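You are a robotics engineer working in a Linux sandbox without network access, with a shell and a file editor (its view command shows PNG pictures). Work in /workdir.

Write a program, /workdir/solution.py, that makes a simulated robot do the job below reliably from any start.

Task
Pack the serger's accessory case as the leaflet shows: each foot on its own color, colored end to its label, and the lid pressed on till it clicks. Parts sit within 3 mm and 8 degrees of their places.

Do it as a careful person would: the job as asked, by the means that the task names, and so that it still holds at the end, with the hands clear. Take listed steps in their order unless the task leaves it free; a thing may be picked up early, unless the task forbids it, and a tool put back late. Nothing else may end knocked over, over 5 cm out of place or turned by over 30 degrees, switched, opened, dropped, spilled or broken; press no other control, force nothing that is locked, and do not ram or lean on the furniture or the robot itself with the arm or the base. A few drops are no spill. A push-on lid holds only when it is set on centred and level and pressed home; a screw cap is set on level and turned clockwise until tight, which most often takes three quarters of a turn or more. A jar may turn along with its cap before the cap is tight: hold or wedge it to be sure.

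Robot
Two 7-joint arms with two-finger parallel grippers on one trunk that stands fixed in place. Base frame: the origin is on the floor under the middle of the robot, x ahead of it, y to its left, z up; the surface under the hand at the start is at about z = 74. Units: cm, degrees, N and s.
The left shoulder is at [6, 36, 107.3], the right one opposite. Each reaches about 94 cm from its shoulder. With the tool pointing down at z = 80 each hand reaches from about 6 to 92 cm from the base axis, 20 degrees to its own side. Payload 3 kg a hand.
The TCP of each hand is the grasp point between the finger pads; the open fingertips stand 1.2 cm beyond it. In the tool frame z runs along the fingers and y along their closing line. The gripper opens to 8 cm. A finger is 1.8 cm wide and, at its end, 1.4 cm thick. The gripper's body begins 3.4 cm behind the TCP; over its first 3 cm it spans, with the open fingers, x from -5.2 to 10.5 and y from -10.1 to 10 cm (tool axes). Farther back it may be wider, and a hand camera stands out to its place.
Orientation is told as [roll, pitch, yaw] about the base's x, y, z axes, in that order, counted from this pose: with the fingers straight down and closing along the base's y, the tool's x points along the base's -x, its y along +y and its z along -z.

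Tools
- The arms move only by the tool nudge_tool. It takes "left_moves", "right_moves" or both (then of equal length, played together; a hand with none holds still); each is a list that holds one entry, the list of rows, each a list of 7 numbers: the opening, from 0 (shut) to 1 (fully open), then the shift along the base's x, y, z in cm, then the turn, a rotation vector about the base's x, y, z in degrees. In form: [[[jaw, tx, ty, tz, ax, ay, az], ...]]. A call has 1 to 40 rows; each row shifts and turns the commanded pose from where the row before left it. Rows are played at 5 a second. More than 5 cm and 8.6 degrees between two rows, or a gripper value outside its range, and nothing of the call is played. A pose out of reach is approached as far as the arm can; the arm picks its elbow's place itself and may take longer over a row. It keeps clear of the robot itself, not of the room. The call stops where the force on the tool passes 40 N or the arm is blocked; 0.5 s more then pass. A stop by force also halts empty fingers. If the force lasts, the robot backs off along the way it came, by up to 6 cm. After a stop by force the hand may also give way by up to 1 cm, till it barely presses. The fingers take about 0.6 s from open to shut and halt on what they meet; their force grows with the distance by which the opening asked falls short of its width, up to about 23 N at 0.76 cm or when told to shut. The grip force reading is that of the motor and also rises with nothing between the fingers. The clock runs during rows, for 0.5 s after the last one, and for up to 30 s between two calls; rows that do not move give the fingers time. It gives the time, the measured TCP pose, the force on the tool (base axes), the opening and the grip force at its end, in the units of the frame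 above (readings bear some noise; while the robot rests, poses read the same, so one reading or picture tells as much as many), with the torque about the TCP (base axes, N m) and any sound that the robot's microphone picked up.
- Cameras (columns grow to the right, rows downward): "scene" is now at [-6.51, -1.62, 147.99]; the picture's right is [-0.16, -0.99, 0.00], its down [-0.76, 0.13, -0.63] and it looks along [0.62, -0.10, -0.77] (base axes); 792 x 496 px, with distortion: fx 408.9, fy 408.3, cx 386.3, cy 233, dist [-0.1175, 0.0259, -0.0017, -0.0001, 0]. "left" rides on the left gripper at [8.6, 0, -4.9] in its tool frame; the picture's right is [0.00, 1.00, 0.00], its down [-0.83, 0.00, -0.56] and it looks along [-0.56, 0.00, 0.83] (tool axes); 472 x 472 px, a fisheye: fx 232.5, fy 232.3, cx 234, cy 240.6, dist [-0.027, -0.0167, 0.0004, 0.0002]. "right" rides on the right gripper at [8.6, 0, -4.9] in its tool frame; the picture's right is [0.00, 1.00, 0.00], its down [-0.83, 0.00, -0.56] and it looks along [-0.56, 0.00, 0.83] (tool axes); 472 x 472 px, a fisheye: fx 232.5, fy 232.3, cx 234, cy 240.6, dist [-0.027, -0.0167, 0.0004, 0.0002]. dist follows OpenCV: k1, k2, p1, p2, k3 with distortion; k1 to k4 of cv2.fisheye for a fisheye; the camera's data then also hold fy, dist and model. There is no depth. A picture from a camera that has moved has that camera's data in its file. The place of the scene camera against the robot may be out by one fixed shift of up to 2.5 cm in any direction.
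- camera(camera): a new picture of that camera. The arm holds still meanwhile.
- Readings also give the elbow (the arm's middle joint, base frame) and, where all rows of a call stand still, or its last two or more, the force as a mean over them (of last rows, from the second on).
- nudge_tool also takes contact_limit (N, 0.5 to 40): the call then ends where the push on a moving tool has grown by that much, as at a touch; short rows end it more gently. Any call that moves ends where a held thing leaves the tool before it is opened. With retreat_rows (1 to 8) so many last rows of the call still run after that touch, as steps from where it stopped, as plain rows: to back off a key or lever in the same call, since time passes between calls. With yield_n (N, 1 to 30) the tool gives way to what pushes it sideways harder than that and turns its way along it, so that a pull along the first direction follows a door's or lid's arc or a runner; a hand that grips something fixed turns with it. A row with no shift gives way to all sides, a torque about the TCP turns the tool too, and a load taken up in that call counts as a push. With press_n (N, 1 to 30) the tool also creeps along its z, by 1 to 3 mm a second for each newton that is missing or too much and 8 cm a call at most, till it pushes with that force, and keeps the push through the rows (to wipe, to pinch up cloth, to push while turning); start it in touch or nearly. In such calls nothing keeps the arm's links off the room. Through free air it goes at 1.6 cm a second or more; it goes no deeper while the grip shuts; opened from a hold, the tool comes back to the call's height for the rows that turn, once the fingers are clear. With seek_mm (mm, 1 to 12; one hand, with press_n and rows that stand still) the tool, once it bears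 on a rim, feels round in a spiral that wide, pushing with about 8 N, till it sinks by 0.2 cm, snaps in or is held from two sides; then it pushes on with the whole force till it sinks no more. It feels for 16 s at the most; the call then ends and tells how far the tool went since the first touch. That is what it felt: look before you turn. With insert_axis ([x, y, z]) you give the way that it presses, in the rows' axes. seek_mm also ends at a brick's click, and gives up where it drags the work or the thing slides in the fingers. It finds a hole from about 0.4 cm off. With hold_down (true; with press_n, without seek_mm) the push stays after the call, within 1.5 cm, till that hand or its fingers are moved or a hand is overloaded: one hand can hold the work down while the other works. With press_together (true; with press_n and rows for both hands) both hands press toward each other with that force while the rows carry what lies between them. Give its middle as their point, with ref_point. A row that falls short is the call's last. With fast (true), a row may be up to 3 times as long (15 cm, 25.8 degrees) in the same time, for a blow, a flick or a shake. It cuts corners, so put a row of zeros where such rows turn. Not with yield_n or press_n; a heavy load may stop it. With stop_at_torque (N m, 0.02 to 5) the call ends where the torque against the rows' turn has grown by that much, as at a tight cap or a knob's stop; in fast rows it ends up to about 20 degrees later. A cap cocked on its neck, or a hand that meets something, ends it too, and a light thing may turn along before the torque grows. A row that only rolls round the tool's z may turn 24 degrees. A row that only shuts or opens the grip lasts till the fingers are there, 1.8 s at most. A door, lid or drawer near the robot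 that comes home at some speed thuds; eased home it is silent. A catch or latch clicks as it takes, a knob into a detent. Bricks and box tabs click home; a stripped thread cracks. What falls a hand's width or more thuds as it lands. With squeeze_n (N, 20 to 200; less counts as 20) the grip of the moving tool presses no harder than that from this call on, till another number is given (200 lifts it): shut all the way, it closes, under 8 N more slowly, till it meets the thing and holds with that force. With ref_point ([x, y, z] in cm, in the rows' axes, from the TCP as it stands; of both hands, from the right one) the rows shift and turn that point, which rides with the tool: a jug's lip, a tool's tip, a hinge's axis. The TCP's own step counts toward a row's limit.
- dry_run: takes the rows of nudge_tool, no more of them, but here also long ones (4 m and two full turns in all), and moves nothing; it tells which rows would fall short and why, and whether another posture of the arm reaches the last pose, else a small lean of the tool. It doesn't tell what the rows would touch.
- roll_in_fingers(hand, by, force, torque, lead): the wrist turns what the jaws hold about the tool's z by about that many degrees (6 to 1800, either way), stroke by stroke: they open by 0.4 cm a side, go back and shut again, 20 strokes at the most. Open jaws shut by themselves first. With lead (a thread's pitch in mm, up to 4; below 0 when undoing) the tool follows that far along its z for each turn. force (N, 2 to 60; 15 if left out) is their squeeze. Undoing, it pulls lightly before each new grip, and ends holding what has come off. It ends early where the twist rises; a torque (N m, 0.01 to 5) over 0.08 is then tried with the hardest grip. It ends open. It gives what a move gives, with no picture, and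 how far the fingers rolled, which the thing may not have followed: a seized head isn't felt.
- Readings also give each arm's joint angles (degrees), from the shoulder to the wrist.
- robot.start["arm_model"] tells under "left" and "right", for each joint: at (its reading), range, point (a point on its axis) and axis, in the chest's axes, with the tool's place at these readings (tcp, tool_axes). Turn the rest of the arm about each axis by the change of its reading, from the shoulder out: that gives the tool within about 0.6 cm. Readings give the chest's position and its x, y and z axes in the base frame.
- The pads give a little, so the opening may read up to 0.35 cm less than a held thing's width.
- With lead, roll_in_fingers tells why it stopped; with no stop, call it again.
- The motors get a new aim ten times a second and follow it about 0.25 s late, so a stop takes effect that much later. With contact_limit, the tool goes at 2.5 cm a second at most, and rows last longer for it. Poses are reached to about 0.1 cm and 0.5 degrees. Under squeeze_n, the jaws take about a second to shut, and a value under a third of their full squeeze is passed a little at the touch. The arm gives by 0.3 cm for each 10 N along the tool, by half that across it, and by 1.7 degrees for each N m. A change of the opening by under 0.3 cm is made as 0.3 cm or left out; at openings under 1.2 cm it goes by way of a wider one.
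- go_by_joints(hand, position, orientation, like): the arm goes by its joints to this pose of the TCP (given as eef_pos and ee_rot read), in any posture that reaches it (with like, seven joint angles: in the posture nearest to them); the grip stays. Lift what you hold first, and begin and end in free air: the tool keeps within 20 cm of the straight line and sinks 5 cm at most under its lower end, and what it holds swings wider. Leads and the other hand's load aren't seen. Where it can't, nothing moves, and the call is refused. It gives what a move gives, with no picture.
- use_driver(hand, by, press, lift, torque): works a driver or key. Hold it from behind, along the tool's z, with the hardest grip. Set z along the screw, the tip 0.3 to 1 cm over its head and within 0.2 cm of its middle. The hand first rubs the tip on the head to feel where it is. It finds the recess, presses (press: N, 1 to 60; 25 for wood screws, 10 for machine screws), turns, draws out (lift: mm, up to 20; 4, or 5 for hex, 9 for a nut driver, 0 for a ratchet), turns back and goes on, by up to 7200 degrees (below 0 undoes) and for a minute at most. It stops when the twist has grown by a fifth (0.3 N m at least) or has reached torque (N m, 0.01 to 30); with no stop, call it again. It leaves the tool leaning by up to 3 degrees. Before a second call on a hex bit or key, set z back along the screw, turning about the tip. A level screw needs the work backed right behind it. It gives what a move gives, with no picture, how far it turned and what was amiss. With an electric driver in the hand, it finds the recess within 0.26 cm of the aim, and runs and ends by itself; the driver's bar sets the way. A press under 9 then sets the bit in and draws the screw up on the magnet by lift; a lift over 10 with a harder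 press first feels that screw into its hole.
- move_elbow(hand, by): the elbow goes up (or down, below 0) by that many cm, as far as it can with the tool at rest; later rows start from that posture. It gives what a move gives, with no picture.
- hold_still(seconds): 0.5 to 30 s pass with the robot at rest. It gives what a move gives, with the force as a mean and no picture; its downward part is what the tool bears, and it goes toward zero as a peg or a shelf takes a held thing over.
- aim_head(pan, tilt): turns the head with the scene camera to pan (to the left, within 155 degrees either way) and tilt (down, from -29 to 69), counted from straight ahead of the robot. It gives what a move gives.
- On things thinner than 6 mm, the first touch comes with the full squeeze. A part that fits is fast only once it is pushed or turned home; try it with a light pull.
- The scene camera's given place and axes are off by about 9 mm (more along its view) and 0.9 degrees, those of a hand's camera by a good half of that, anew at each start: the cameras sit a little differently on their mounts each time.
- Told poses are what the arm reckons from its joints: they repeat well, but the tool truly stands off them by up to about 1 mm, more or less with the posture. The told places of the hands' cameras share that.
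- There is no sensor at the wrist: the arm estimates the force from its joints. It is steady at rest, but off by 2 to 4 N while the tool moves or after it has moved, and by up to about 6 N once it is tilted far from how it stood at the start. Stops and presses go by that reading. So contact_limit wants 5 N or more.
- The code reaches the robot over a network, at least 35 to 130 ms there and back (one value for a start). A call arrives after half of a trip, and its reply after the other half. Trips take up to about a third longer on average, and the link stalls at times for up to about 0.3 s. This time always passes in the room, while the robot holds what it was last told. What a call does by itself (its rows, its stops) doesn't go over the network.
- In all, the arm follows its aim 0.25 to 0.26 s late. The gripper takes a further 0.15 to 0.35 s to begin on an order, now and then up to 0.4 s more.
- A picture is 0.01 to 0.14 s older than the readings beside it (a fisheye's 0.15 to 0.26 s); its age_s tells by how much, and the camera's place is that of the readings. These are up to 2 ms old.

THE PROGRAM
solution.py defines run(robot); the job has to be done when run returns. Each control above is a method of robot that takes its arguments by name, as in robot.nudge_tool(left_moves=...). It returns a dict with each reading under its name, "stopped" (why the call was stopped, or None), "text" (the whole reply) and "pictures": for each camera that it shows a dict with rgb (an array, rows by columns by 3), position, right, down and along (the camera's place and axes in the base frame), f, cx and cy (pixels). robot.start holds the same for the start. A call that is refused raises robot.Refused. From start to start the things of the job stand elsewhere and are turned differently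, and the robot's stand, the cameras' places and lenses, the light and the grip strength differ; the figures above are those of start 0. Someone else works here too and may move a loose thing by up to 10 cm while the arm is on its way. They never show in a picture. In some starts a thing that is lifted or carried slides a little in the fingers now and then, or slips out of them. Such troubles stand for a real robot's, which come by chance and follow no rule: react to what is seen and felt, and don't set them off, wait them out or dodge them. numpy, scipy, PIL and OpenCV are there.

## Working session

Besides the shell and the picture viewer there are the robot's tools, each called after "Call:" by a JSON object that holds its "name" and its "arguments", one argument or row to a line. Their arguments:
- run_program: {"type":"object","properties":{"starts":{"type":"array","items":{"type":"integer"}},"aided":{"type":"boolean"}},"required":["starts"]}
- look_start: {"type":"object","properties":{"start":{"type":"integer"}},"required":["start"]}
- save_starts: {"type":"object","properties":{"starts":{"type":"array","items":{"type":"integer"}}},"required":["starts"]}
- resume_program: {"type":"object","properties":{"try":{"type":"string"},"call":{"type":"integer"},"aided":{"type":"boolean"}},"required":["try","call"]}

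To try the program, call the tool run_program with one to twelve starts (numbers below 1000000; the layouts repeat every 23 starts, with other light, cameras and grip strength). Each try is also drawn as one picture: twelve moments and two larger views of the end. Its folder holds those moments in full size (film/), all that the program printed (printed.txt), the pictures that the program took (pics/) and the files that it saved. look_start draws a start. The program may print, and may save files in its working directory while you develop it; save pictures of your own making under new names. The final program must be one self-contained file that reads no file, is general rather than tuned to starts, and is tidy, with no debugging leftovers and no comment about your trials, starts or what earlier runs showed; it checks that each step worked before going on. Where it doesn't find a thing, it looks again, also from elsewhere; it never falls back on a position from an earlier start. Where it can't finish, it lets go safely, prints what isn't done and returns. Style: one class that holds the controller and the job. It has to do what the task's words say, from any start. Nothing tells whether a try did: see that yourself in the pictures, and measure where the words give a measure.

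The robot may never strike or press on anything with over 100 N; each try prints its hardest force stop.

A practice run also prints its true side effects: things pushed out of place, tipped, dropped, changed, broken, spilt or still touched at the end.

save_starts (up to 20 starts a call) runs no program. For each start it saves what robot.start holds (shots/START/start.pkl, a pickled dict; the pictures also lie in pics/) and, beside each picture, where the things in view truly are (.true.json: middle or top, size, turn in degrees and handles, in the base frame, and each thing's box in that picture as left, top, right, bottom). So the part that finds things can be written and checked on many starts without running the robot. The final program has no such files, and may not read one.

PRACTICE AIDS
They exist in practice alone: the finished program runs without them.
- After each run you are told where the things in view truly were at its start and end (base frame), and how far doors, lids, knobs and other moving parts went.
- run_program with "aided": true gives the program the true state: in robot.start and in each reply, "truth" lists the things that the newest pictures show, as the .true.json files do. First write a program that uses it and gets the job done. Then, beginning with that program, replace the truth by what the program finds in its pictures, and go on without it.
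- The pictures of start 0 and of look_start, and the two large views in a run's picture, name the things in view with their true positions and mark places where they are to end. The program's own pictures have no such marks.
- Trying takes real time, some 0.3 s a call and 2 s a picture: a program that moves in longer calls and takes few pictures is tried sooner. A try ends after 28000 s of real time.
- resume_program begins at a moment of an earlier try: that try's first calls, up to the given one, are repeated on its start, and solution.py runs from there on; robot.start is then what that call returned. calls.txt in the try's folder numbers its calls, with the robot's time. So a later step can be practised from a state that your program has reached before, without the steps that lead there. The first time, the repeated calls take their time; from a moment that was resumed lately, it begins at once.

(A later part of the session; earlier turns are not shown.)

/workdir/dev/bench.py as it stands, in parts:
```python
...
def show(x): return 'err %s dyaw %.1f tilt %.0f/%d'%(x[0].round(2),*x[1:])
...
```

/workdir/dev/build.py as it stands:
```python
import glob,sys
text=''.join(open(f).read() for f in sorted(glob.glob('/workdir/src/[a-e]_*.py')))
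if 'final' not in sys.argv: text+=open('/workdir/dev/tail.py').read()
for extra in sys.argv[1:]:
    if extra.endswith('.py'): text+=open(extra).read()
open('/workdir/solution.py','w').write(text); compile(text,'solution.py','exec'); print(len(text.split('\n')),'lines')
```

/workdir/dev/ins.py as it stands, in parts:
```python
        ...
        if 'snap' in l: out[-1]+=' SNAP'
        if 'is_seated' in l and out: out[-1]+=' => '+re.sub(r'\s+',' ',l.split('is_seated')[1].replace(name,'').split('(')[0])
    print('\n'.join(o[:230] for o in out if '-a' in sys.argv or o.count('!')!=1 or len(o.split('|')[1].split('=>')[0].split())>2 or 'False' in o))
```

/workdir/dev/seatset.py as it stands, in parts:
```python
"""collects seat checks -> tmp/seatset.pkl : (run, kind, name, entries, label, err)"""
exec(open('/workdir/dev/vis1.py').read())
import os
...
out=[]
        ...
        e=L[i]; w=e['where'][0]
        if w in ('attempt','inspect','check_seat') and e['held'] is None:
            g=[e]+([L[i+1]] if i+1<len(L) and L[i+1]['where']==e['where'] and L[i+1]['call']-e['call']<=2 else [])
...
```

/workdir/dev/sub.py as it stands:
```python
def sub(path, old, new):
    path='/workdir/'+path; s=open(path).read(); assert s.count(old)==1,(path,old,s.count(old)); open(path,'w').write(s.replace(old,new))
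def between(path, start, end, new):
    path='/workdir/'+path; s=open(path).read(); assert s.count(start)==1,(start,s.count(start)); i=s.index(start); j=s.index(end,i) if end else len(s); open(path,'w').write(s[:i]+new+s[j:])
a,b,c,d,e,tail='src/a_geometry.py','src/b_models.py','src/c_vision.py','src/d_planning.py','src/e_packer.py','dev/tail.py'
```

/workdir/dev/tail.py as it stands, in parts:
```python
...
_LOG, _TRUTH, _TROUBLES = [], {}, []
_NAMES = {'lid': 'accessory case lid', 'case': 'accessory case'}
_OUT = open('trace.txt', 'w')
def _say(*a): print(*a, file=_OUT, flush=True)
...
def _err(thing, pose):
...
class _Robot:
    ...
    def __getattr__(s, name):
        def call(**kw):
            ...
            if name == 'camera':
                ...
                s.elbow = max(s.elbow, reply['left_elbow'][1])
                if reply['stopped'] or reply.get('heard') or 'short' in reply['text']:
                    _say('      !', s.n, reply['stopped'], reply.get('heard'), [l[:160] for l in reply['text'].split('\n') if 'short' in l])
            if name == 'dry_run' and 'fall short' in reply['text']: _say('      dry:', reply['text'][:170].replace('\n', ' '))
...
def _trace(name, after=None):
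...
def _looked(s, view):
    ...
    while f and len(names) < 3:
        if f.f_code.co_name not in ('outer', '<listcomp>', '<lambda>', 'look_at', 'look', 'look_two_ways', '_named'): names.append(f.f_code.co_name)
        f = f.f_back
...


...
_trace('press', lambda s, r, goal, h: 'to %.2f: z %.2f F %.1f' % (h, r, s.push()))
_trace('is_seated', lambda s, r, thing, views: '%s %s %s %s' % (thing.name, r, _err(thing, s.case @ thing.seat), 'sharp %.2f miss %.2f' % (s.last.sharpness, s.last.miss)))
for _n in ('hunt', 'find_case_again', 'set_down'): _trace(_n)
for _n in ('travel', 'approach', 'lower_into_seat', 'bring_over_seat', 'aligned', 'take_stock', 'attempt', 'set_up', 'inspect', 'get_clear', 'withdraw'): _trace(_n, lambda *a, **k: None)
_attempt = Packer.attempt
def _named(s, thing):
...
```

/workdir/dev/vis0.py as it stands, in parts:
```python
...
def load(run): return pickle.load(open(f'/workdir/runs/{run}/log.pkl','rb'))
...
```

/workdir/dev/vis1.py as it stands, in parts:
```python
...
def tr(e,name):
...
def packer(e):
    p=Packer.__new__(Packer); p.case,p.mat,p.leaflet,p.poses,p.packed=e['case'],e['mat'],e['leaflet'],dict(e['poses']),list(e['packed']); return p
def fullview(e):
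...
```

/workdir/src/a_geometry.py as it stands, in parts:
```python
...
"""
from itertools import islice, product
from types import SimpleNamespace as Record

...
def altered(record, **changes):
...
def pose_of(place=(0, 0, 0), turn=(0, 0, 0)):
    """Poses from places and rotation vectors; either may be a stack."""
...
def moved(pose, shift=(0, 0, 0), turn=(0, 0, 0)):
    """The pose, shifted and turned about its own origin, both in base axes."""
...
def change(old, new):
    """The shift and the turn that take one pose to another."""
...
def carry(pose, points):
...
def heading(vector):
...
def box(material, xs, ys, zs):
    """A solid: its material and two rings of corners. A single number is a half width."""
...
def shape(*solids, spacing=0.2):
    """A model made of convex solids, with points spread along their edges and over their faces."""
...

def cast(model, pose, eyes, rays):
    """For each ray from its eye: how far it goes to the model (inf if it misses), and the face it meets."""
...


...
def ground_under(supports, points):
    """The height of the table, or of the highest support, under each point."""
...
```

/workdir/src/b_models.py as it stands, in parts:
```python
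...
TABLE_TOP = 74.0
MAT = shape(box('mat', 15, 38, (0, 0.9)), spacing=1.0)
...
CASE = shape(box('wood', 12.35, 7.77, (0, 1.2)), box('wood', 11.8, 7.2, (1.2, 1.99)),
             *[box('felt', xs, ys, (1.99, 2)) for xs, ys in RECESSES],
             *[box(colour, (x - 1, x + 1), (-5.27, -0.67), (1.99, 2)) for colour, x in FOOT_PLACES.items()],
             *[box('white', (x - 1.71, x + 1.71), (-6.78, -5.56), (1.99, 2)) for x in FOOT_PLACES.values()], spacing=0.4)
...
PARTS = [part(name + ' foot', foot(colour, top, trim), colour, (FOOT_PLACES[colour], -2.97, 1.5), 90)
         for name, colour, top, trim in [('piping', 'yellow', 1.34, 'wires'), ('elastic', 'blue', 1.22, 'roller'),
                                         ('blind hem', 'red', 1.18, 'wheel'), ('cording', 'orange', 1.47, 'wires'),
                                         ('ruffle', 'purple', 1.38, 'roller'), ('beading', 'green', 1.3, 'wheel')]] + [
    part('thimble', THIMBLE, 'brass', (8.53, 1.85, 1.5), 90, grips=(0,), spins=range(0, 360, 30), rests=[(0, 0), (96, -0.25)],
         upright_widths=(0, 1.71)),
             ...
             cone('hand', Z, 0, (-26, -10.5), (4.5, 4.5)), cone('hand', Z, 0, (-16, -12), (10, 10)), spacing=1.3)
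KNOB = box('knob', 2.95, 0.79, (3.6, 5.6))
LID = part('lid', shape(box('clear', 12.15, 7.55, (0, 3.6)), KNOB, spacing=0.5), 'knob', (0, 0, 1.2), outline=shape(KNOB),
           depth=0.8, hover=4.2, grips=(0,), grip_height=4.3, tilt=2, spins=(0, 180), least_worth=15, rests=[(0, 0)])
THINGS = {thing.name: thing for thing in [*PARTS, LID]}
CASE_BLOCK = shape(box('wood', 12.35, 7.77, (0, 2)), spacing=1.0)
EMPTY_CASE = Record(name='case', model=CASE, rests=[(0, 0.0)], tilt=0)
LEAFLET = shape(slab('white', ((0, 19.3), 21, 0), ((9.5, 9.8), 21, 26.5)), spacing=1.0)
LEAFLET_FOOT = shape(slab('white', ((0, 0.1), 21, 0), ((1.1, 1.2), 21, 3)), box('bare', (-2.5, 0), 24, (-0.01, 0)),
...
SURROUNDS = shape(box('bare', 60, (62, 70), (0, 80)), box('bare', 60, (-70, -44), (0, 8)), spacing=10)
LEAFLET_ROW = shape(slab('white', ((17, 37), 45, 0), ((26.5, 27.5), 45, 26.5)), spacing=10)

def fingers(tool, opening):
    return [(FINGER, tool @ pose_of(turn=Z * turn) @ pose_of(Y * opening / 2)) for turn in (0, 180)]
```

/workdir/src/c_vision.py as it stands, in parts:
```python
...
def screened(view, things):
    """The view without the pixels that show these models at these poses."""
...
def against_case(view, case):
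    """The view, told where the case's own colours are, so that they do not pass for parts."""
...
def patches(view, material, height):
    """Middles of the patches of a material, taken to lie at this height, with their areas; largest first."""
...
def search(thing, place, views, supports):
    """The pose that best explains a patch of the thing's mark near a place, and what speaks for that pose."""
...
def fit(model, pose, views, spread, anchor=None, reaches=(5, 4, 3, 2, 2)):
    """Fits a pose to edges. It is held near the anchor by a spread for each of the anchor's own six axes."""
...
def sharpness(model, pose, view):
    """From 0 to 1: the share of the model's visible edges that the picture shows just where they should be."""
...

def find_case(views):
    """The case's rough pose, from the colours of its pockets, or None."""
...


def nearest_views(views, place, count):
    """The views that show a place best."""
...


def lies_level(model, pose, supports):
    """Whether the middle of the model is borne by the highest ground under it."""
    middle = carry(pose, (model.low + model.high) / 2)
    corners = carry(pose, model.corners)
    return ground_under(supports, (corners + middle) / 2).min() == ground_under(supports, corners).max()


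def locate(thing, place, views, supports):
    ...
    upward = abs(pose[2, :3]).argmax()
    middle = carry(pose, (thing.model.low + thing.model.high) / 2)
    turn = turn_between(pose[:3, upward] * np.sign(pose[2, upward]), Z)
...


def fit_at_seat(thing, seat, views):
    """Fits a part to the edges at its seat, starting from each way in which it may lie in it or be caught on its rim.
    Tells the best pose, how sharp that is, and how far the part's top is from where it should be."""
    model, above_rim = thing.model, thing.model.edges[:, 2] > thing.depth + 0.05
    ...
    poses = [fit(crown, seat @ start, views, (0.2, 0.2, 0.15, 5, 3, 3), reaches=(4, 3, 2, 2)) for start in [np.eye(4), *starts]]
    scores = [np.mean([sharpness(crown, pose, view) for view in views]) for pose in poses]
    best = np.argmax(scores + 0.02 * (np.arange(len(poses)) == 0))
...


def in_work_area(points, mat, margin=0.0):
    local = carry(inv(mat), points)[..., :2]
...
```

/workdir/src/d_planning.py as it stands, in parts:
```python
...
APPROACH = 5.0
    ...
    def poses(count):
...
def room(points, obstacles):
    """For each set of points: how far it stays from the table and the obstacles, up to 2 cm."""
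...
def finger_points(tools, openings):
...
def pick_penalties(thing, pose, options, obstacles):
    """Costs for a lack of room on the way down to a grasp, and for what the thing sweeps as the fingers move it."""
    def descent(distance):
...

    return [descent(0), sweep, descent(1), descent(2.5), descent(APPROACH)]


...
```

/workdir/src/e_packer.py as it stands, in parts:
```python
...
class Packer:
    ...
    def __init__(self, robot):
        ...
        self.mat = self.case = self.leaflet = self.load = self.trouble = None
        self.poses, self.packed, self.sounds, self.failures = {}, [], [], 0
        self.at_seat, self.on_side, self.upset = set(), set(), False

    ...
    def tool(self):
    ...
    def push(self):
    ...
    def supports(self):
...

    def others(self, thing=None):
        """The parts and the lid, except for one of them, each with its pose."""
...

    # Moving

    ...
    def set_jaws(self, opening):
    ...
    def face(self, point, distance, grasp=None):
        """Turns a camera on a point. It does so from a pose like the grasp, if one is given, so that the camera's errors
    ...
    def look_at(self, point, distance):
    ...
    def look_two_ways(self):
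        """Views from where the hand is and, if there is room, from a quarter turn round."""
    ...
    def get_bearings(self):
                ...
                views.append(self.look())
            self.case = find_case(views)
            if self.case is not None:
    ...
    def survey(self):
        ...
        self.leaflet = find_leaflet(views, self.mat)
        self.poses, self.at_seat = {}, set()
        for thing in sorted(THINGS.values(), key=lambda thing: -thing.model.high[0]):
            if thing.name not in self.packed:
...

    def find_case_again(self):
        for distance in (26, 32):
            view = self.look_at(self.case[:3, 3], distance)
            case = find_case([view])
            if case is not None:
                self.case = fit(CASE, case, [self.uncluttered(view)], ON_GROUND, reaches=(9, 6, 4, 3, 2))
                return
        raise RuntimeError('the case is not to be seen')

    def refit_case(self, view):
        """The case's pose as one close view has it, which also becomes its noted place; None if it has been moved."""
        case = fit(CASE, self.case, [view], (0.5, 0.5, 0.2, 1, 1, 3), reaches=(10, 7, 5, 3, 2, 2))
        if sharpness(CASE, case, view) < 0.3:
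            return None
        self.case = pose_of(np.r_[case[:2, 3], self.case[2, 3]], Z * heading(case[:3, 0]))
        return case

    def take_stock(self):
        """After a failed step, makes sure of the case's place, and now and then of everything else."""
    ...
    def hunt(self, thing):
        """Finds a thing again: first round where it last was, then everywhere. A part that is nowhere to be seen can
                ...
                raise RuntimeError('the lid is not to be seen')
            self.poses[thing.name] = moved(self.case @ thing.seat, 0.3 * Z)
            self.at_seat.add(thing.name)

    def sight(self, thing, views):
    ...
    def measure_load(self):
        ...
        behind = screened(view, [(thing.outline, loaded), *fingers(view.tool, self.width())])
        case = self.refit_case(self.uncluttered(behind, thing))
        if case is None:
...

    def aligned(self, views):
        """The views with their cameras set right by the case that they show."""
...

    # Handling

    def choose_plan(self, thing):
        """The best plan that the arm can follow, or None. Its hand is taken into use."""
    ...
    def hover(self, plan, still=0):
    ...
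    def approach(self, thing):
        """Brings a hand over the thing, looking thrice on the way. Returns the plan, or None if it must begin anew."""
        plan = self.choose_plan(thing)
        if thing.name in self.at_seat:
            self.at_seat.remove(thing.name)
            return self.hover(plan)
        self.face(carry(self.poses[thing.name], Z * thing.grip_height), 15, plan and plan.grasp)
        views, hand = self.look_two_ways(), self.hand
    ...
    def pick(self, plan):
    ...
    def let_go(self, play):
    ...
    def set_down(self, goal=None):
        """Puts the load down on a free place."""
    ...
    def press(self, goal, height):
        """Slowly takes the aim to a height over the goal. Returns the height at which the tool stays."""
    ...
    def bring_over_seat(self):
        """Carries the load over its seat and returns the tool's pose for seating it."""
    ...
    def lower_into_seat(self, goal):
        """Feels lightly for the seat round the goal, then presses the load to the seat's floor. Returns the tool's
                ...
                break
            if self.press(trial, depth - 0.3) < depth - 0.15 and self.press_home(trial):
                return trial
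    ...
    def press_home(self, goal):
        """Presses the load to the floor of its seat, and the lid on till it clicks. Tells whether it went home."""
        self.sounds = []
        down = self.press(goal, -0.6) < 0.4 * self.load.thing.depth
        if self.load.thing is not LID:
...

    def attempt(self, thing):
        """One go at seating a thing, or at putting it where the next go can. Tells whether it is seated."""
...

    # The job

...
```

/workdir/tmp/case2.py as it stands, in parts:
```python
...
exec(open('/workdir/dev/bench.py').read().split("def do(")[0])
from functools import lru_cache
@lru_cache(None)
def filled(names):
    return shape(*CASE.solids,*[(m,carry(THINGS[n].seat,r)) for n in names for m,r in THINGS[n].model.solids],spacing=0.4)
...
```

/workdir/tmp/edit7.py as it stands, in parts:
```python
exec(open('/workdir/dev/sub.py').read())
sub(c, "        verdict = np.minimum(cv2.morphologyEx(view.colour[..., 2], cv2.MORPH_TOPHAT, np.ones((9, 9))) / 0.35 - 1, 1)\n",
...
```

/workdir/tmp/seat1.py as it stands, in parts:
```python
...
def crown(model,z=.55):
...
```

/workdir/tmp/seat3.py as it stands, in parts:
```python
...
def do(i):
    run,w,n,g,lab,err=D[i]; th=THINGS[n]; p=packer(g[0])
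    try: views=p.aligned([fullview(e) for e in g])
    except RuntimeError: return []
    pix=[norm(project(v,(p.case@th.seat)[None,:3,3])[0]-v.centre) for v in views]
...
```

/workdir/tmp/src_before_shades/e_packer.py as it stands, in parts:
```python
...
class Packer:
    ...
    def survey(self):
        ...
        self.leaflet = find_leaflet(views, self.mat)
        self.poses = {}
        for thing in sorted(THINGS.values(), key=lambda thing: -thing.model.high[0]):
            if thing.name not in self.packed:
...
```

```bash
cd /workdir && cp -r src tmp/src_018 && python3 - <<'EOF'
exec(open('/workdir/dev/sub.py').read())
sub(a,"from itertools import islice, product\n","from functools import lru_cache\nfrom itertools import islice, product\n")
sub(b,"KNOB = box('knob', 2.95, 0.79, (3.6, 5.6))","KNOB = box('knob', 2.72, 0.75, (3.6, 5.57))")
sub(b,"EMPTY_CASE = Record(name='case', model=CASE, rests=[(0, 0.0)], tilt=0)\n","")
sub(b,"""def fingers(tool, opening):""",'''@lru_cache(maxsize=2)
def case_with(names):
    """The case with these parts in their seats."""
    parts = [(material, carry(THINGS[name].seat, rings)) for name in names for material, rings in THINGS[name].model.solids]
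    return shape(*CASE.solids, *parts, spacing=0.4)


def fingers(tool, opening):''')
between(c,"def find_case(views):","def nearest_views",'''def find_case(model, views):
    """The case's rough pose, from the colours of its pockets and borne out by its edges, or None."""
    results = [(*search(Record(model=model, mark=colour, rests=[(0, 0)], tilt=0), place, [view],
                        [(MAT, pose_of((*place[:2], TABLE_TOP)))]), view)
               for view in views for colour in ('purple', 'blue', 'red')
               for place, area in patches(view, colour, TABLE_TOP + 2.9)[:3]
               if 1 < area < 20 and 30 < place[0] < 100 and abs(place[1]) < 40]
    for _, pose, view in sorted(results, key=lambda result: -result[0])[:3]:
        if sharpness(model, fit(model, pose, [view], (1, 1, 1, 2, 2, 3), reaches=(9, 6, 4, 3, 2)), view) > 0.4:
            return pose
    return None


''')
sub(d,"""    return [descent(0), sweep, descent(1), descent(2.5), descent(APPROACH)]
""","""    def closing(chosen):
        openings = np.linspace(options.widths[chosen], options.openings[chosen], 3, endpoint=False)
        return np.where(np.min([room(finger_points(options.tools[chosen], each), obstacles) for each in openings], 0) < 0,
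                        np.inf, 0)

    return [descent(0), sweep, closing, descent(1), descent(2.5), descent(APPROACH)]
""")
sub(d,'''"""Costs for a lack of room on the way down to a grasp, and for what the thing sweeps as the fingers move it."""''','''"""Costs for a lack of room on the way down to a grasp, and for what the fingers and the thing sweep as they close."""''')

sub(e,"self.at_seat, self.on_side, self.upset = set(), set(), False","self.on_side, self.upset = set(), False")
between(e,"    def others(self","    # Moving",'''    def seat(self, thing):
        return self.case @ thing.seat

    def case_model(self):
        return case_with(tuple(sorted(self.packed)))

    def loose(self, thing=None):
        """The things that are not packed, except for one of them, each with its pose."""
        return [(THINGS[name], pose) for name, pose in self.poses.items() if THINGS[name] is not thing]

    def placed(self):
        return [(THINGS[name].model, self.seat(THINGS[name])) for name in self.packed]

    def obstacles(self, thing=None):
        if self.mat is None:
            return []
        leaflet = (LEAFLET_ROW, self.mat) if self.leaflet is None else (LEAFLET, self.leaflet)
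        return [*self.supports(), (SURROUNDS, self.mat), leaflet, *self.placed(),
                *[(other.model, pose) for other, pose in self.loose(thing)]]

    def uncluttered(self, view, thing=None):
        """The view without the leaflet and the loose things other than this one."""
        leaflet = [] if self.leaflet is None else [(LEAFLET, self.leaflet)]
        return screened(view, [(other.outline, pose) for other, pose in self.loose(thing)] + leaflet)

    def cleared(self, view, thing):
        """The view without anything that is known and might pass for this thing."""
        view = screened(self.uncluttered(view, thing), self.placed())
        return screened(view, [(CASE_BLOCK, self.case)]) if thing is LID else against_case(view, self.case)

''')
sub(e,"self.case = find_case(views)","self.case = find_case(CASE, views)")
sub(e,"        self.poses, self.at_seat = {}, set()\n","        self.poses = {}\n")
between(e,"    def find_case_again(self):","    def take_stock",'''    def find_case_again(self):
        for distance in (26, 32):
            view = self.look_at(self.case[:3, 3], distance)
            case = find_case(self.case_model(), [view])
            if case is not None and self.refit_case(self.uncluttered(view), case) is not None:
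                return
        raise RuntimeError('the case is not to be seen')

    def refit_case(self, view, guess):
        """The case's pose as one view has it, which also becomes its noted place; None if it is not near the guess."""
        case = fit(self.case_model(), guess, [view], (0.5, 0.5, 0.1, 0.4, 0.4, 3), reaches=(10, 7, 5, 3, 2, 2))
        if sharpness(self.case_model(), case, view) < 0.35:
            return None
        self.case = pose_of(np.r_[case[:2, 3], self.case[2, 3]], Z * heading(case[:3, 0]))
        return case

''')
sub(e,"""            self.poses[thing.name] = moved(self.case @ thing.seat, 0.3 * Z)
            self.at_seat.add(thing.name)
""","""            self.poses[thing.name] = self.seat(thing)
""")
sub(e,"case = self.refit_case(self.uncluttered(behind, thing))","case = self.refit_case(self.uncluttered(behind, thing), self.case)")
between(e,"    def aligned(self","    # Handling",'''    def look_into_case(self):
        """Two views, with their cameras set right by the case that they show."""
        views = self.look_two_ways()
        cases = [self.refit_case(self.uncluttered(view), self.case) for view in views]
        if any(case is None for case in cases):
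            raise RuntimeError('the case has been moved')
        return [altered(view, camera=self.case @ inv(case) @ view.camera) for view, case in zip(views, cases)]

    def check_seat(self, thing, views):
        """Lists a part as packed if it is seen in its seat, else notes how it seems to lie. Returns what was found."""
        found = fit_at_seat(thing, self.seat(thing), views)
        if found.seated:
            self.packed.add(thing.name)
            self.poses.pop(thing.name, None)
        else:
            self.packed.discard(thing.name)
            self.poses[thing.name] = found.pose
        return found

    def inspect(self):
        """Looks into both halves of the case and checks each part that is listed as packed."""
        self.take_stock()
        for x in (-6, 6):
            self.face(carry(self.case, (x, 0, 2)), 15)
            views = self.look_into_case()
            for thing in PARTS:
                if thing.name in self.packed and thing.seat[0, 3] * x > 0:
                    self.check_seat(thing, views)
        return True

''')
sub(e,"""        if thing.name in self.at_seat:
            self.at_seat.remove(thing.name)
            return self.hover(plan)
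""","")
sub(e,"""            if self.press(trial, depth - 0.3) < depth - 0.15 and self.press_home(trial):""","""            if self.press(trial, depth - 0.3) < depth - 0.2 and self.press_home(trial):""")
sub(e,"down = self.press(goal, -0.6) < 0.4 * self.load.thing.depth","down = self.press(goal, -0.35) < 0.4 * self.load.thing.depth")
between(e,"    def attempt(self","    # The job",'''    def reach_for(self, thing):
        """Brings a hand over a thing that is not yet packed. Returns the plan, or None if that has to begin anew."""
        if thing.name not in self.poses:
            return self.hunt(thing)
        if thing is not LID and norm(middle_of(thing.model, self.poses[thing.name]) - middle_of(thing.model, self.seat(thing))) < 1.3:
            self.face(middle_of(thing.model, self.seat(thing)), 15)
            found = self.check_seat(thing, self.look_into_case())
            if found.seated:
                return None
            if found.distinct:
                return self.hover(self.choose_plan(thing))
        return self.approach(thing)

    def put_in(self, thing):
        goal = self.lower_into_seat(self.bring_over_seat())
        self.press(goal, self.tool()[2, 3] - goal[2, 3] - 0.05)
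        self.let_go(1.5 if thing is LID else 0.55)
        self.set_jaws(8)
        if thing is LID:
            self.packed.add(thing.name)
        else:
            self.check_seat(thing, self.look_into_case())

    def attempt(self, thing):
        """One go at seating a thing, or at putting it where the next go can. Tells whether it is seated."""
        self.take_stock()
        plan = self.reach_for(thing)
        if plan is not None:
            self.pick(plan)
            if plan.direct:
                self.put_in(thing)
            else:
                self.set_down(plan.goal)
        return thing.name in self.packed

''')
sub(e,"self.poses, self.packed, self.sounds, self.failures = {}, [], [], 0","self.poses, self.packed, self.sounds, self.failures = {}, set(), [], 0")
s=open(e).read().replace("self.case @ thing.seat","self.seat(thing)").replace("""    def seat(self, thing):
        return self.seat(thing)""","""    def seat(self, thing):
        return self.case @ thing.seat"""); open(e,'w').write(s)
sub(a,"def cast(model,","""def middle_of(model, pose):
    return carry(pose, (model.low + model.high) / 2)


def cast(model,""")
sub(c,"""    middle = carry(pose, (model.low + model.high) / 2)
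    corners = carry(pose, model.corners)
    return ground_under(supports, (corners + middle) / 2)""","""    corners = carry(pose, model.corners)
    return ground_under(supports, (corners + middle_of(model, pose)) / 2)""")
sub(c,"middle = carry(pose, (thing.model.low + thing.model.high) / 2)","middle = middle_of(thing.model, pose)")
EOF
grep -n "self.seat(thing)" src/e_packer.py | wc -l
python3 - <<'EOF'
exec(open('/workdir/dev/sub.py').read())
s=open('/workdir/tmp/seat3.py').read()
s=s.replace("""    try: views=p.aligned([fullview(e) for e in g])
""","""    p.packed=set(p.packed); p.poses={k:v for k,v in p.poses.items() if k not in p.packed}; p.look_two_ways=lambda:[fullview(e) for e in g]
    try: views=p.look_into_case()
""").replace("except RuntimeError: return []","except RuntimeError: print('lost',run,g[0]['call']); return []")
open('/workdir/tmp/seat3.py','w').write(s)
EOF
time OMP_NUM_THREADS=1 python3 tmp/seat3.py; python3 tmp/seat4.py
```

```text
7
close good 202
   near-far  [-0.    0.02  0.05  0.07  0.09  0.12  0.18  0.25  0.27  0.29  0.35]
   tight-best [-0.16 -0.12 -0.1  -0.09 -0.07 -0.04 -0.02 -0.01  0.    0.    0.  ]
   tight     [0.39 0.42 0.44 0.46 0.49 0.53 0.61 0.67 0.72 0.75 0.77]
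close bad 34
   near-far  [-0.35 -0.34 -0.3  -0.27 -0.22 -0.15 -0.09 -0.01  0.05  0.16  0.22]
   tight-best [-0.35 -0.35 -0.32 -0.29 -0.26 -0.21 -0.16 -0.09 -0.06 -0.04 -0.04]
   tight     [0.21 0.22 0.24 0.26 0.3  0.33 0.36 0.43 0.47 0.51 0.52]
close empty 80
   near-far  [-0.33 -0.3  -0.29 -0.23 -0.15 -0.07 -0.03  0.    0.01  0.03  0.03]
   tight-best [-0.33 -0.3  -0.29 -0.23 -0.17 -0.11 -0.06 -0.04 -0.03 -0.02  0.  ]
   tight     [0.12 0.15 0.16 0.18 0.2  0.23 0.26 0.3  0.32 0.34 0.37]
inspect good 267
   near-far  [-0.06  0.01  0.03  0.05  0.07  0.11  0.15  0.21  0.24  0.32  0.36]
   tight-best [-0.17 -0.11 -0.09 -0.07 -0.05 -0.03 -0.01  0.    0.    0.    0.  ]
   tight     [0.34 0.42 0.44 0.47 0.51 0.54 0.59 0.68 0.72 0.75 0.77]
inspect bad 2
   near-far  [-0.06 -0.06 -0.06 -0.05 -0.05 -0.04 -0.02 -0.02 -0.01 -0.01 -0.01]
   tight-best [-0.08 -0.08 -0.08 -0.08 -0.08 -0.07 -0.06 -0.06 -0.06 -0.06 -0.06]
   tight     [0.22 0.23 0.23 0.25 0.28 0.33 0.38 0.41 0.42 0.43 0.43]
inspect empty 2
   near-far  [-0.04 -0.04 -0.04 -0.04 -0.04 -0.03 -0.03 -0.02 -0.02 -0.02 -0.02]
   tight-best [-0.08 -0.08 -0.08 -0.08 -0.07 -0.07 -0.06 -0.06 -0.06 -0.06 -0.05]
   tight     [0.28 0.28 0.29 0.29 0.29 0.3  0.31 0.32 0.32 0.32 0.32]
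bad
017_start9 963 check_seat thimble [-0.45  0.03  0.1  76.  ] tight 0.30 near 0.33 far 0.34
017_start9 921 check_seat thimble [ 0.15  0.13  0.   79.  ] tight 0.43 near 0.47 far 0.47
018_start6 1325 inspect oil bottle [-0.67 -0.79  0.35  1.  ] tight 0.22 near 0.27 far 0.28
017_start13 195 check_seat cording foot [ 0.07 -0.4   0.33 26.  ] tight 0.32 near 0.36 far 0.39
018_start8 926 inspect cording foot [-0.04 -0.16  0.33 22.  ] tight 0.43 near 0.46 far 0.52
017_start1 95 check_seat piping foot [0.19 0.07 0.3  7.  ] tight 0.45 near 0.52 far 0.54
017_start10 293 check_seat cording foot [-0.03  0.3   0.33 25.  ] tight 0.41 near 0.41 far 0.51
017_start4 478 check_seat needle case [ 0.09  0.05  0.08 90.  ] tight 0.52 near 0.64 far 0.51
017_start7 223 check_seat blind hem foot [-0.73 -0.2   0.45  0.  ] tight 0.30 near 0.30 far 0.42
017_start9 740 check_seat beading foot [-0.13  0.2   0.19 22.  ] tight 0.32 near 0.38 far 0.47
017_start13 547 check_seat needle inserter [ -0.02   0.05   0.3  160.  ] tight 0.25 near 0.25 far 0.41
017_start9 1002 check_seat thimble [ 0.35  0.13  0.   76.  ] tight 0.34 near 0.36 far 0.49
017_start11 108 check_seat elastic foot [0.57 0.   0.31 8.  ] tight 0.32 near 0.38 far 0.48
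017_start4 388 check_seat needle case [ 0.09 -0.05  0.08 90.  ] tight 0.50 near 0.67 far 0.45
good close
017_start10 801 check_seat thimble [ 0.05 -0.07  0.    0.  ] tight 0.48 near 0.55 far 0.55 [22.08 43.62]
017_start4 169 check_seat cording foot [-0.03  0.    0.03  0.  ] tight 0.64 near 0.64 far 0.63 [40.95]
018_start4 206 attempt cording foot [-0.13  0.    0.03  0.  ] tight 0.47 near 0.50 far 0.49 [12.42 10.68]
017_start7 78 check_seat piping foot [-0.03  0.1  -0.01  0.  ] tight 0.47 near 0.50 far 0.48 [9.64 8.73]
018_start8 822 attempt ruffle foot [ 0.07 -0.    0.03  0.  ] tight 0.43 near 0.49 far 0.47 [21.81 22.61]
018_start7 365 attempt needle inserter [-0.02  0.05 -0.    0.  ] tight 0.47 near 0.53 far 0.51 [3.43 6.35]
018_start2 527 attempt thimble [0.1  0.09 0.   0.  ] tight 0.49 near 0.49 far 0.46 [7.99 8.76]
017_start9 717 check_seat ruffle foot [-0.03  0.    0.03  0.  ] tight 0.44 near 0.47 far 0.44 [44.76 44.63]
018_start7 174 attempt cording foot [-0.03  0.    0.03  0.  ] tight 0.45 near 0.56 far 0.53 [17.03 16.44]
018_start2 266 attempt thimble [-0.1  -0.04  0.    0.  ] tight 0.67 near 0.71 far 0.66 [7.12 7.29]
real	4m45.382s
user	8m34.004s
sys	0m44.488s
```

```bash
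cd /workdir && python3 - <<'EOF'
exec(open('/workdir/dev/sub.py').read())
sub(c,'''    Tells the best pose, how sharp that is, and how far the part's top is from where it should be."""''','''    Tells the best pose, whether the pictures show the part distinctly there, and whether that pose is the seated one."""''')
between(c,"    scores = [np.mean([sharpness(crown","def in_work_area",'''    scores = np.array([np.mean([sharpness(crown, pose, view) for view in views]) for pose in poses])
    home = norm(carry(np.array(poses), crown.edges) - carry(seat, crown.edges), axis=-1).max(1) < 0.43
    best = np.argmax(scores + 0.01 * home)
    return Record(pose=poses[best], distinct=scores[best] > 0.42, seated=scores[best] > 0.42 and home[best])


''')
between(e,"    def inspect(self","    # Handling",'''    def look_at_seat(self, thing):
        self.face(middle_of(thing.model, self.seat(thing)), 15)
        return self.check_seat(thing, self.look_into_case())

    def inspect(self):
        """Looks into both halves of the case, and more closely at any packed part that does not seem seated."""
        self.take_stock()
        for x in (-6, 6):
            self.face(carry(self.case, (x, 0, 2)), 15)
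            views = self.look_into_case()
            for thing in PARTS:
                if thing.name in self.packed and thing.seat[0, 3] * x > 0 and not self.check_seat(thing, views).seated:
                    self.look_at_seat(thing)
        return True

''')
sub(e,"""        if thing is not LID and norm(middle_of(thing.model, self.poses[thing.name]) - middle_of(thing.model, self.seat(thing))) < 1.3:
            self.face(middle_of(thing.model, self.seat(thing)), 15)
            found = self.check_seat(thing, self.look_into_case())
""","""        away = middle_of(thing.model, self.poses[thing.name]) - middle_of(thing.model, self.seat(thing))
        if thing is not LID and norm(away) < 1.3:
            found = self.look_at_seat(thing)
""")
sub(tail,"_NAMES = {","EMPTY_CASE = Record(name='case', model=CASE)\n_NAMES = {")
between(tail,"_trace('is_seated'","_attempt = ","""_trace('check_seat', lambda s, r, thing, views: '%s %s %s distinct %s off %s' % (thing.name, bool(r.seated), _err(thing, s.seat(thing)), r.distinct, np.r_[change(np.eye(4), inv(s.seat(thing)) @ r.pose)].round(1) if not r.seated else ''))
for _n in ('hunt', 'find_case_again'): _trace(_n)
_trace('let_go', lambda s, r, play: None)
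_trace('glide', lambda s, r, goal, *a, **k: None if r else 'stopped %s from goal F %.1f' % ((s.tool() - goal)[:3, 3], s.push()))
for _n in ('set_down', 'travel', 'approach', 'lower_into_seat', 'bring_over_seat', 'look_into_case', 'take_stock', 'attempt', 'set_up', 'inspect', 'get_clear', 'withdraw'): _trace(_n, lambda *a, **k: None)
""")
sub(tail,"'look_two_ways', '_named')","'look_two_ways', 'look_into_case', '_named')")
sub(tail,"""            if reply['stopped'] or reply.get('heard') or 'short' in reply['text']:
                    _say('      !', s.n, reply['stopped'],""","""            if reply['stopped'] and 'as much as was asked' not in reply['stopped'] or reply.get('heard') or 'short' in reply['text']:
                    _say('      !', s.n, (reply['stopped'] or '')[:85],""")
v='/workdir/dev/vis1.py'
sub(v,"dict(e['poses']),list(e['packed']); return p","{k:v for k,v in e['poses'].items() if k not in e['packed']},set(e['packed']); return p")
sub('/workdir/dev/seatset.py',"('attempt','inspect','check_seat')","('attempt','inspect','check_seat','put_in')")
s=open('/workdir/dev/ins.py').read().replace('is_seated','check_seat'); open('/workdir/dev/ins.py','w').write(s)
EOF
python3 dev/build.py; python3 -c "import solution"; cat dev/t_plan.py
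cat > tmp/case3.py <<'EOF'
exec(open('/workdir/dev/bench.py').read().split("def do(")[0])
def do(run):
    L=load(run); out=[]
    for g in [[e for e in L if e['where'][0]=='get_bearings'][:2]]+[[e] for e in L if e['where'][0]=='find_case_again'][:2]:
        vs=[fullview(e) for e in g]; t=tr(g[0],'case'); m=case_with(tuple(sorted(g[0]['packed']))); t0=time.time()
        q=find_case(m,vs)
        out.append('%s %d: %s'%(run,g[0]['call'],None if q is None else '%.1f %.0f '%(norm(q[:2,3]-t['centre'][:2]),(heading(q[:3,0])-t['yaw']+180)%360-180)+' '.join('%.2f'%sharpness(m,fit(m,q,[v],(1,1,1,2,2,3),reaches=(9,6,4,3,2)),v) for v in vs)+' wrong %.2f'%sharpness(m,fit(m,q@pose_of(turn=Z*180),vs[:1],(1,1,1,2,2,3),reaches=(9,6,4,3,2)),vs[0])))
    return ' | '.join(out)
with Pool(2) as p: print('\n'.join(p.map(do,['018_start%d'%s for s in (0,1,2,3,4,5,6,7,8,10)]+['017_start%d'%s for s in (9,11,13,22)])))
EOF
OMP_NUM_THREADS=1 python3 tmp/case3.py
```

```text
1577 lines
exec(open('/workdir/dev/vis0.py').read())
import json
def layout(s):
    T={}
    for c in ['scene','left','right']:
        for t in json.load(open(f'/workdir/shots/{s}/pics/000_{c}.true.json'))['things']: T[t['name']]=t
    for r in glob.glob(f'/workdir/runs/00[69]_start{s}'): T={**truths(load(r.split('/')[-1])),**T}
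    b=T['accessory board']; mat=pose_of([*b['centre'][:2],74],Z*(b['yaw']+90)); case=truth_pose(T['accessory case'])
    lf=T.get('accessory case leaflet')
    leaf=pose_of([*lf['centre'][:2],74],Z*(lf['yaw']+90))@pose_of(X*-9.65) if lf else pose_of((mat[0,3]+18.3,pickle.load(open('/workdir/tmp/leafy.pkl','rb'))[s]+.8,74))
    poses={}
    for p in PARTS+[LID]:
        t=T['accessory case lid' if p is LID else p.name]; yaw=t['yaw']+(90 if 'foot' in p.name else 0); mid=(p.model.low+p.model.high)/2
        a=np.radians(np.arange(0,360,5)) if t['tilt']<60 else np.array([0.])
        P=pose_of(turn=Z*yaw)@pose_of(turn=np.c_[np.cos(a),np.sin(a),0*a]*t['tilt'])
        P=settled(p.model,moved(P,np.array(t['centre'])-P[:,:3,:3]@mid),[(MAT,mat)])
        poses[p.name]=P[carry(P,mid[None])[:,0,2].argmin()]
    return mat,case,leaf,poses
def describe(pl,pose):
    g=pl.grasp; a=posture(pl.hand,g); b=posture(pl.hand,pl.goal); loc=inv(pose)@g
    ax=abs(pl.held[1,:3]).argmax()
    return '%s %s ax%d skew %.0f pitch %.0f roll %.0f open %.1f/%.1f at %.1f tipz %.2f str %.1f tw %.0f -> %s pitch %.0f str %.1f tw %.0f tilt %.0f'%(pl.hand[0],'direct' if pl.direct else 'RELOC',ax,angle(pl.held[1,ax]*pose[:3,ax],g[:3,1]),np.degrees(np.arcsin(g[2,0])),np.degrees(np.arcsin(g[2,1])),pl.opening,pl.width,loc[0,3],finger_points(g[None],pl.width)[...,2].min()-carry(pose,PART.get(pl.thing.name,LID).model.corners)[:,2].min(),a.stretch,a.twist,(pl.goal@pl.held)[:3,3].round(1),np.degrees(np.arcsin(pl.goal[2,0])),b.stretch,b.twist,angle((pl.goal@pl.held)[:3,2],Z))
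if __name__=='__main__':
  for s in map(int,sys.argv[1:]):
    mat,case,leaf,poses=layout(s); hand='left'; print('layout',s); sup=[(MAT,mat),(CASE_BLOCK,case)]
    for p in PARTS+[LID]:
        for attempt in range(3):
            t=time.time()
            obs=[(MAT,mat),(CASE_BLOCK,case),(SURROUNDS,mat),(LEAFLET,leaf@pose_of(X*-0.3))]+[(q.model,poses[q.name]) for q in PARTS+[LID] if q is not p]
            pose=poses[p.name]; flat=pose[2,2]>.999 and lies_level(p.model,pose,sup)
            pl=next(plans(p,pose,case@p.seat,sup,obs,hand,upright(0.),0),None)
            if pl is None: print('  ',p.name,'NO PLAN',pose[:3,3],heading(pose[:3,0]).round(),'leaf',leaf[:2,3],'%.1fs'%(time.time()-t)); break
            if (not pl.direct and (attempt or pose[2,2]>.999 or pose[2,2]<.5 or abs(pl.grasp[2,0])>.5)) or '-v' in sys.argv or pl.opening-pl.width<1: print('  ',p.name,describe(pl,pose),'%.1fs'%(time.time()-t))
            hand=pl.hand; P=pl.goal@pl.held
            if pl.direct: poses[p.name]=P; break
            poses[p.name]=settled(p.model,pose_of(P[:3,3],Z*heading(P[:3,0]))[None],sup)[0]
        else: print('  ',p.name,'NEVER DIRECT')
018_start0 2: 0.2 -0 0.77 0.73 wrong 0.35 | 018_start0 447: 0.1 1 0.56 wrong 0.30 | 018_start0 449: 0.1 1 0.53 wrong 0.30
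018_start1 2: 1.0 0 0.68 0.69 wrong 0.39 | 018_start1 628: 0.3 0 0.60 wrong 0.29 | 018_start1 734: 0.3 -0 0.62 wrong 0.26
018_start2 2: 0.5 -0 0.69 0.75 wrong 0.44 | 018_start2 468: 0.1 0 0.60 wrong 0.33 | 018_start2 502: 0.2 1 0.52 wrong 0.30
018_start3 2: 1.2 -1 0.75 0.74 wrong 0.36 | 018_start3 261: 0.1 0 0.64 wrong 0.31 | 018_start3 457: 0.3 -0 0.60 wrong 0.33
018_start4 2: 1.1 1 0.50 0.55 wrong 0.47 | 018_start4 175: 0.1 -1 0.68 wrong 0.35 | 018_start4 225: 0.1 -1 0.69 wrong 0.31
018_start5 2: 0.4 -0 0.67 0.77 wrong 0.42 | 018_start5 566: 0.2 0 0.56 wrong 0.29 | 018_start5 568: 0.1 -0 0.55 wrong 0.31
018_start6 2: 0.3 1 0.46 0.80 wrong 0.35 | 018_start6 433: 0.1 -0 0.61 wrong 0.31 | 018_start6 442: 0.1 -0 0.53 wrong 0.27
018_start7 2: 1.1 0 0.76 0.43 wrong 0.45
018_start8 2: 0.3 0 0.79 0.78 wrong 0.39 | 018_start8 484: 0.1 1 0.58 wrong 0.31 | 018_start8 667: 0.1 0 0.64 wrong 0.32
018_start10 2: 0.3 0 0.79 0.71 wrong 0.46
017_start9 2: 1.0 -1 0.49 0.78 wrong 0.35 | 017_start9 143: 0.2 0 0.65 wrong 0.31 | 017_start9 168: 0.3 -0 0.74 wrong 0.29
017_start11 2: 0.5 -0 0.75 0.77 wrong 0.41 | 017_start11 120: 0.2 -1 0.65 wrong 0.30 | 017_start11 217: 0.1 -1 0.76 wrong 0.33
017_start13 2: 0.2 0 0.50 0.76 wrong 0.43 | 017_start13 204: 0.1 -0 0.74 wrong 0.30 | 017_start13 229: 0.4 -1 0.75 wrong 0.26
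017_start22 2: 0.6 -0 0.78 0.78 wrong 0.44 | 017_start22 198: 0.1 1 0.64 wrong 0.29 | 017_start22 223: 0.2 0 0.70 wrong 0.27Traceback (most recent call last):
  File "<stdin>", line 45, in <module>
  File "<string>", line 2, in sub
FileNotFoundError: [Errno 2] No such file or directory: '/workdir//workdir/dev/vis1.py'
```

```bash
cd /workdir && python3 - <<'EOF'
exec(open('/workdir/dev/sub.py').read())
sub('dev/vis1.py',"dict(e['poses']),list(e['packed']); return p","{k:v for k,v in e['poses'].items() if k not in e['packed']},set(e['packed']); return p")
sub('dev/seatset.py',"('attempt','inspect','check_seat')","('attempt','inspect','check_seat','put_in')")
s=open('/workdir/dev/ins.py').read().replace('is_seated','check_seat'); open('/workdir/dev/ins.py','w').write(s)
sub(e,"case, view) < 0.35:","case, view) < 0.4:")
sub(c,"reaches=(9, 6, 4, 3, 2)), view) > 0.4:","reaches=(9, 6, 4, 3, 2)), view) > 0.42:")
EOF
python3 dev/build.py; (OMP_NUM_THREADS=1 python3 dev/t_plan.py 1 4 6 9 12 13 > tmp/p1.txt 2>&1 &  OMP_NUM_THREADS=1 python3 dev/t_plan.py 14 16 17 18 19 21 2 > tmp/p2.txt 2>&1; wait); cat tmp/p1.txt tmp/p2.txt | cut -c1-175
```

```text
1577 lines
layout 1
   piping foot l RELOC ax0 skew 16 pitch -22 roll -0 open 6.8/4.4 at -0.1 tipz 0.38 str 68.0 tw 78 -> [64.  36.  74.7] pitch 45 str 67.0 tw 29 tilt 23 0.7s
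   needle inserter l RELOC ax1 skew 0 pitch -4 roll -0 open 3.6/1.2 at 0.3 tipz 0.25 str 67.2 tw -10 -> [64. 16. 75.] pitch -4 str 53.0 tw 105 tilt 0 0.6s
   looper brush r RELOC ax1 skew 0 pitch 7 roll -0 open 8.0/1.2 at 0.3 tipz 0.25 str 66.8 tw -18 -> [61. 12. 75.] pitch 7 str 66.0 tw 105 tilt 0 0.7s
layout 4
   beading foot l RELOC ax1 skew 17 pitch 32 roll 2 open 5.5/1.8 at -0.3 tipz 0.70 str 71.3 tw -131 -> [55.   8.  74.1] pitch 45 str 42.0 tw -96 tilt 2 0.6s
   thimble l RELOC ax1 skew 0 pitch 0 roll -0 open 4.1/1.7 at -0.0 tipz 0.25 str 48.2 tw -49 -> [55.   4.  74.1] pitch 0 str 50.9 tw -102 tilt 0 0.6s
   needle case l RELOC ax0 skew 5 pitch 30 roll 0 open 8.0/5.7 at -0.6 tipz 0.22 str 71.4 tw -120 -> [52.  8. 74.] pitch 30 str 40.7 tw -97 tilt 0 0.6s
   oil bottle l RELOC ax0 skew 1 pitch -27 roll 0 open 8.0/6.6 at 0.0 tipz 0.65 str 41.6 tw 58 -> [52.  12.  74.7] pitch 45 str 60.3 tw 66 tilt 18 0.7s
   needle inserter l RELOC ax0 skew 9 pitch -27 roll 0 open 8.0/6.8 at 0.2 tipz 0.29 str 71.5 tw 27 -> [49.  12.  74.1] pitch -27 str 36.7 tw 80 tilt 0 0.6s
layout 6
   piping foot l RELOC ax0 skew 0 pitch -7 roll -0 open 6.8/4.4 at -0.0 tipz 0.20 str 66.6 tw 41 -> [64. 16. 75.] pitch -7 str 55.7 tw -117 tilt 0 0.5s
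   needle inserter l RELOC ax0 skew 0 pitch -21 roll -0 open 8.0/6.8 at -0.0 tipz 0.27 str 69.8 tw 7 -> [64. 24. 75.] pitch -21 str 51.8 tw -50 tilt 0 0.5s
   looper brush l RELOC ax1 skew 27 pitch -17 roll -0 open 5.2/1.2 at 0.3 tipz 0.27 str 68.4 tw 30 -> [64. 16. 75.] pitch -17 str 51.4 tw -21 tilt 0 0.6s
layout 9
   cording foot l RELOC ax1 skew 6 pitch 43 roll 6 open 3.6/1.8 at -0.5 tipz 0.43 str 70.1 tw -152 -> [64. 24. 75.] pitch 43 str 44.0 tw -94 tilt 0 0.8s
   thimble l RELOC ax0 skew 16 pitch -22 roll -0 open 4.4/1.7 at 0.0 tipz 0.39 str 66.1 tw 45 -> [64.  28.  75.6] pitch 45 str 59.1 tw 101 tilt 29 0.6s
   needle case l direct ax1 skew 180 pitch -0 roll 0 open 2.1/1.5 at 0.0 tipz 0.52 str 68.7 tw -7 -> [62.8 -5.8 76.4] pitch -0 str 62.3 tw -9 tilt 0 0.1s
layout 12
   piping foot l RELOC ax0 skew 0 pitch -14 roll 0 open 6.8/4.4 at -0.0 tipz 0.20 str 67.8 tw 30 -> [70. 24. 75.] pitch -14 str 54.6 tw 99 tilt 0 0.8s
   ruffle foot l RELOC ax0 skew 16 pitch 34 roll -2 open 8.0/4.4 at 1.6 tipz 0.64 str 70.9 tw -100 -> [67. 28. 75.] pitch 45 str 55.9 tw -34 tilt 0 0.5s
   needle case l RELOC ax1 skew 0 pitch 37 roll 0 open 3.9/1.5 at -0.1 tipz 0.24 str 70.2 tw -84 -> [55. -4. 74.] pitch 37 str 63.1 tw -7 tilt 0 0.6s
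   looper brush NO PLAN [93.103 22.22  74.   ] 82.0 leaf [94.351 -7.368] 2.0s
layout 13
   beading foot l RELOC ax0 skew 0 pitch -26 roll 0 open 6.8/4.4 at 0.0 tipz 0.38 str 35.8 tw 49 -> [46.  12.  74.7] pitch 45 str 47.6 tw 100 tilt 19 0.9s
   looper brush l RELOC ax1 skew 1 pitch -22 roll -1 open 8.0/1.7 at 3.6 tipz 0.30 str 68.3 tw -21 -> [64. 24. 75.] pitch -22 str 62.9 tw -125 tilt 0 0.9s
layout 14
   thimble l RELOC ax0 skew 0 pitch -22 roll 0 open 4.2/1.7 at 0.0 tipz 0.28 str 70.8 tw 49 -> [64. 28. 75.] pitch -22 str 57.9 tw -110 tilt 0 0.5s
   looper brush r RELOC ax1 skew 0 pitch -7 roll 0 open 5.2/1.4 at 0.9 tipz 0.25 str 66.7 tw 14 -> [ 40.  -12.   74.1] pitch -7 str 35.8 tw -120 tilt 0 0.7s
layout 16
   looper brush r RELOC ax1 skew 5 pitch -18 roll -2 open 8.0/1.2 at 0.7 tipz 0.36 str 63.3 tw -24 -> [64. 16. 75.] pitch -18 str 66.7 tw -18 tilt 0 2.7s
layout 17
   piping foot NO PLAN [94.1 28.5 74. ] -74.0 leaf [89.5  2.4] 1.7s
   cording foot l RELOC ax0 skew 0 pitch 1 roll -0 open 6.8/4.4 at 0.0 tipz 0.20 str 56.7 tw -25 -> [64. 32. 75.] pitch 1 str 50.4 tw -31 tilt 0 0.7s
   looper brush l RELOC ax1 skew 15 pitch -22 roll 0 open 6.6/1.4 at 1.1 tipz 0.28 str 71.5 tw -1 -> [64. 24. 75.] pitch -22 str 51.8 tw -50 tilt 0 0.8s
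layout 18
   blind hem foot l RELOC ax1 skew 0 pitch 36 roll 0 open 4.2/1.8 at -0.4 tipz 0.28 str 71.5 tw -113 -> [64. 28. 75.] pitch 36 str 43.7 tw -100 tilt 0 0.7s
   needle inserter NO PLAN [91.301 25.91  74.   ] 83.0 leaf [89.5  0.2] 3.9s
   looper brush r RELOC ax1 skew 7 pitch -12 roll 7 open 2.4/1.2 at -2.4 tipz 0.36 str 66.6 tw -34 -> [46.  -8.  74.1] pitch -13 str 47.8 tw -122 tilt 0 5.9s
layout 19
   blind hem foot l RELOC ax0 skew 16 pitch -22 roll -1 open 5.9/4.4 at 0.1 tipz 0.34 str 43.5 tw -113 -> [64.  28.  75.6] pitch 45 str 59.2 tw 100 tilt 23 0.7s
layout 21
layout 2
   looper brush r RELOC ax1 skew 54 pitch -20 roll -0 open 8.0/1.4 at 2.1 tipz 0.25 str 67.7 tw 103 -> [40.  12.  74.1] pitch -20 str 55.1 tw -85 tilt 0 3.1s
```

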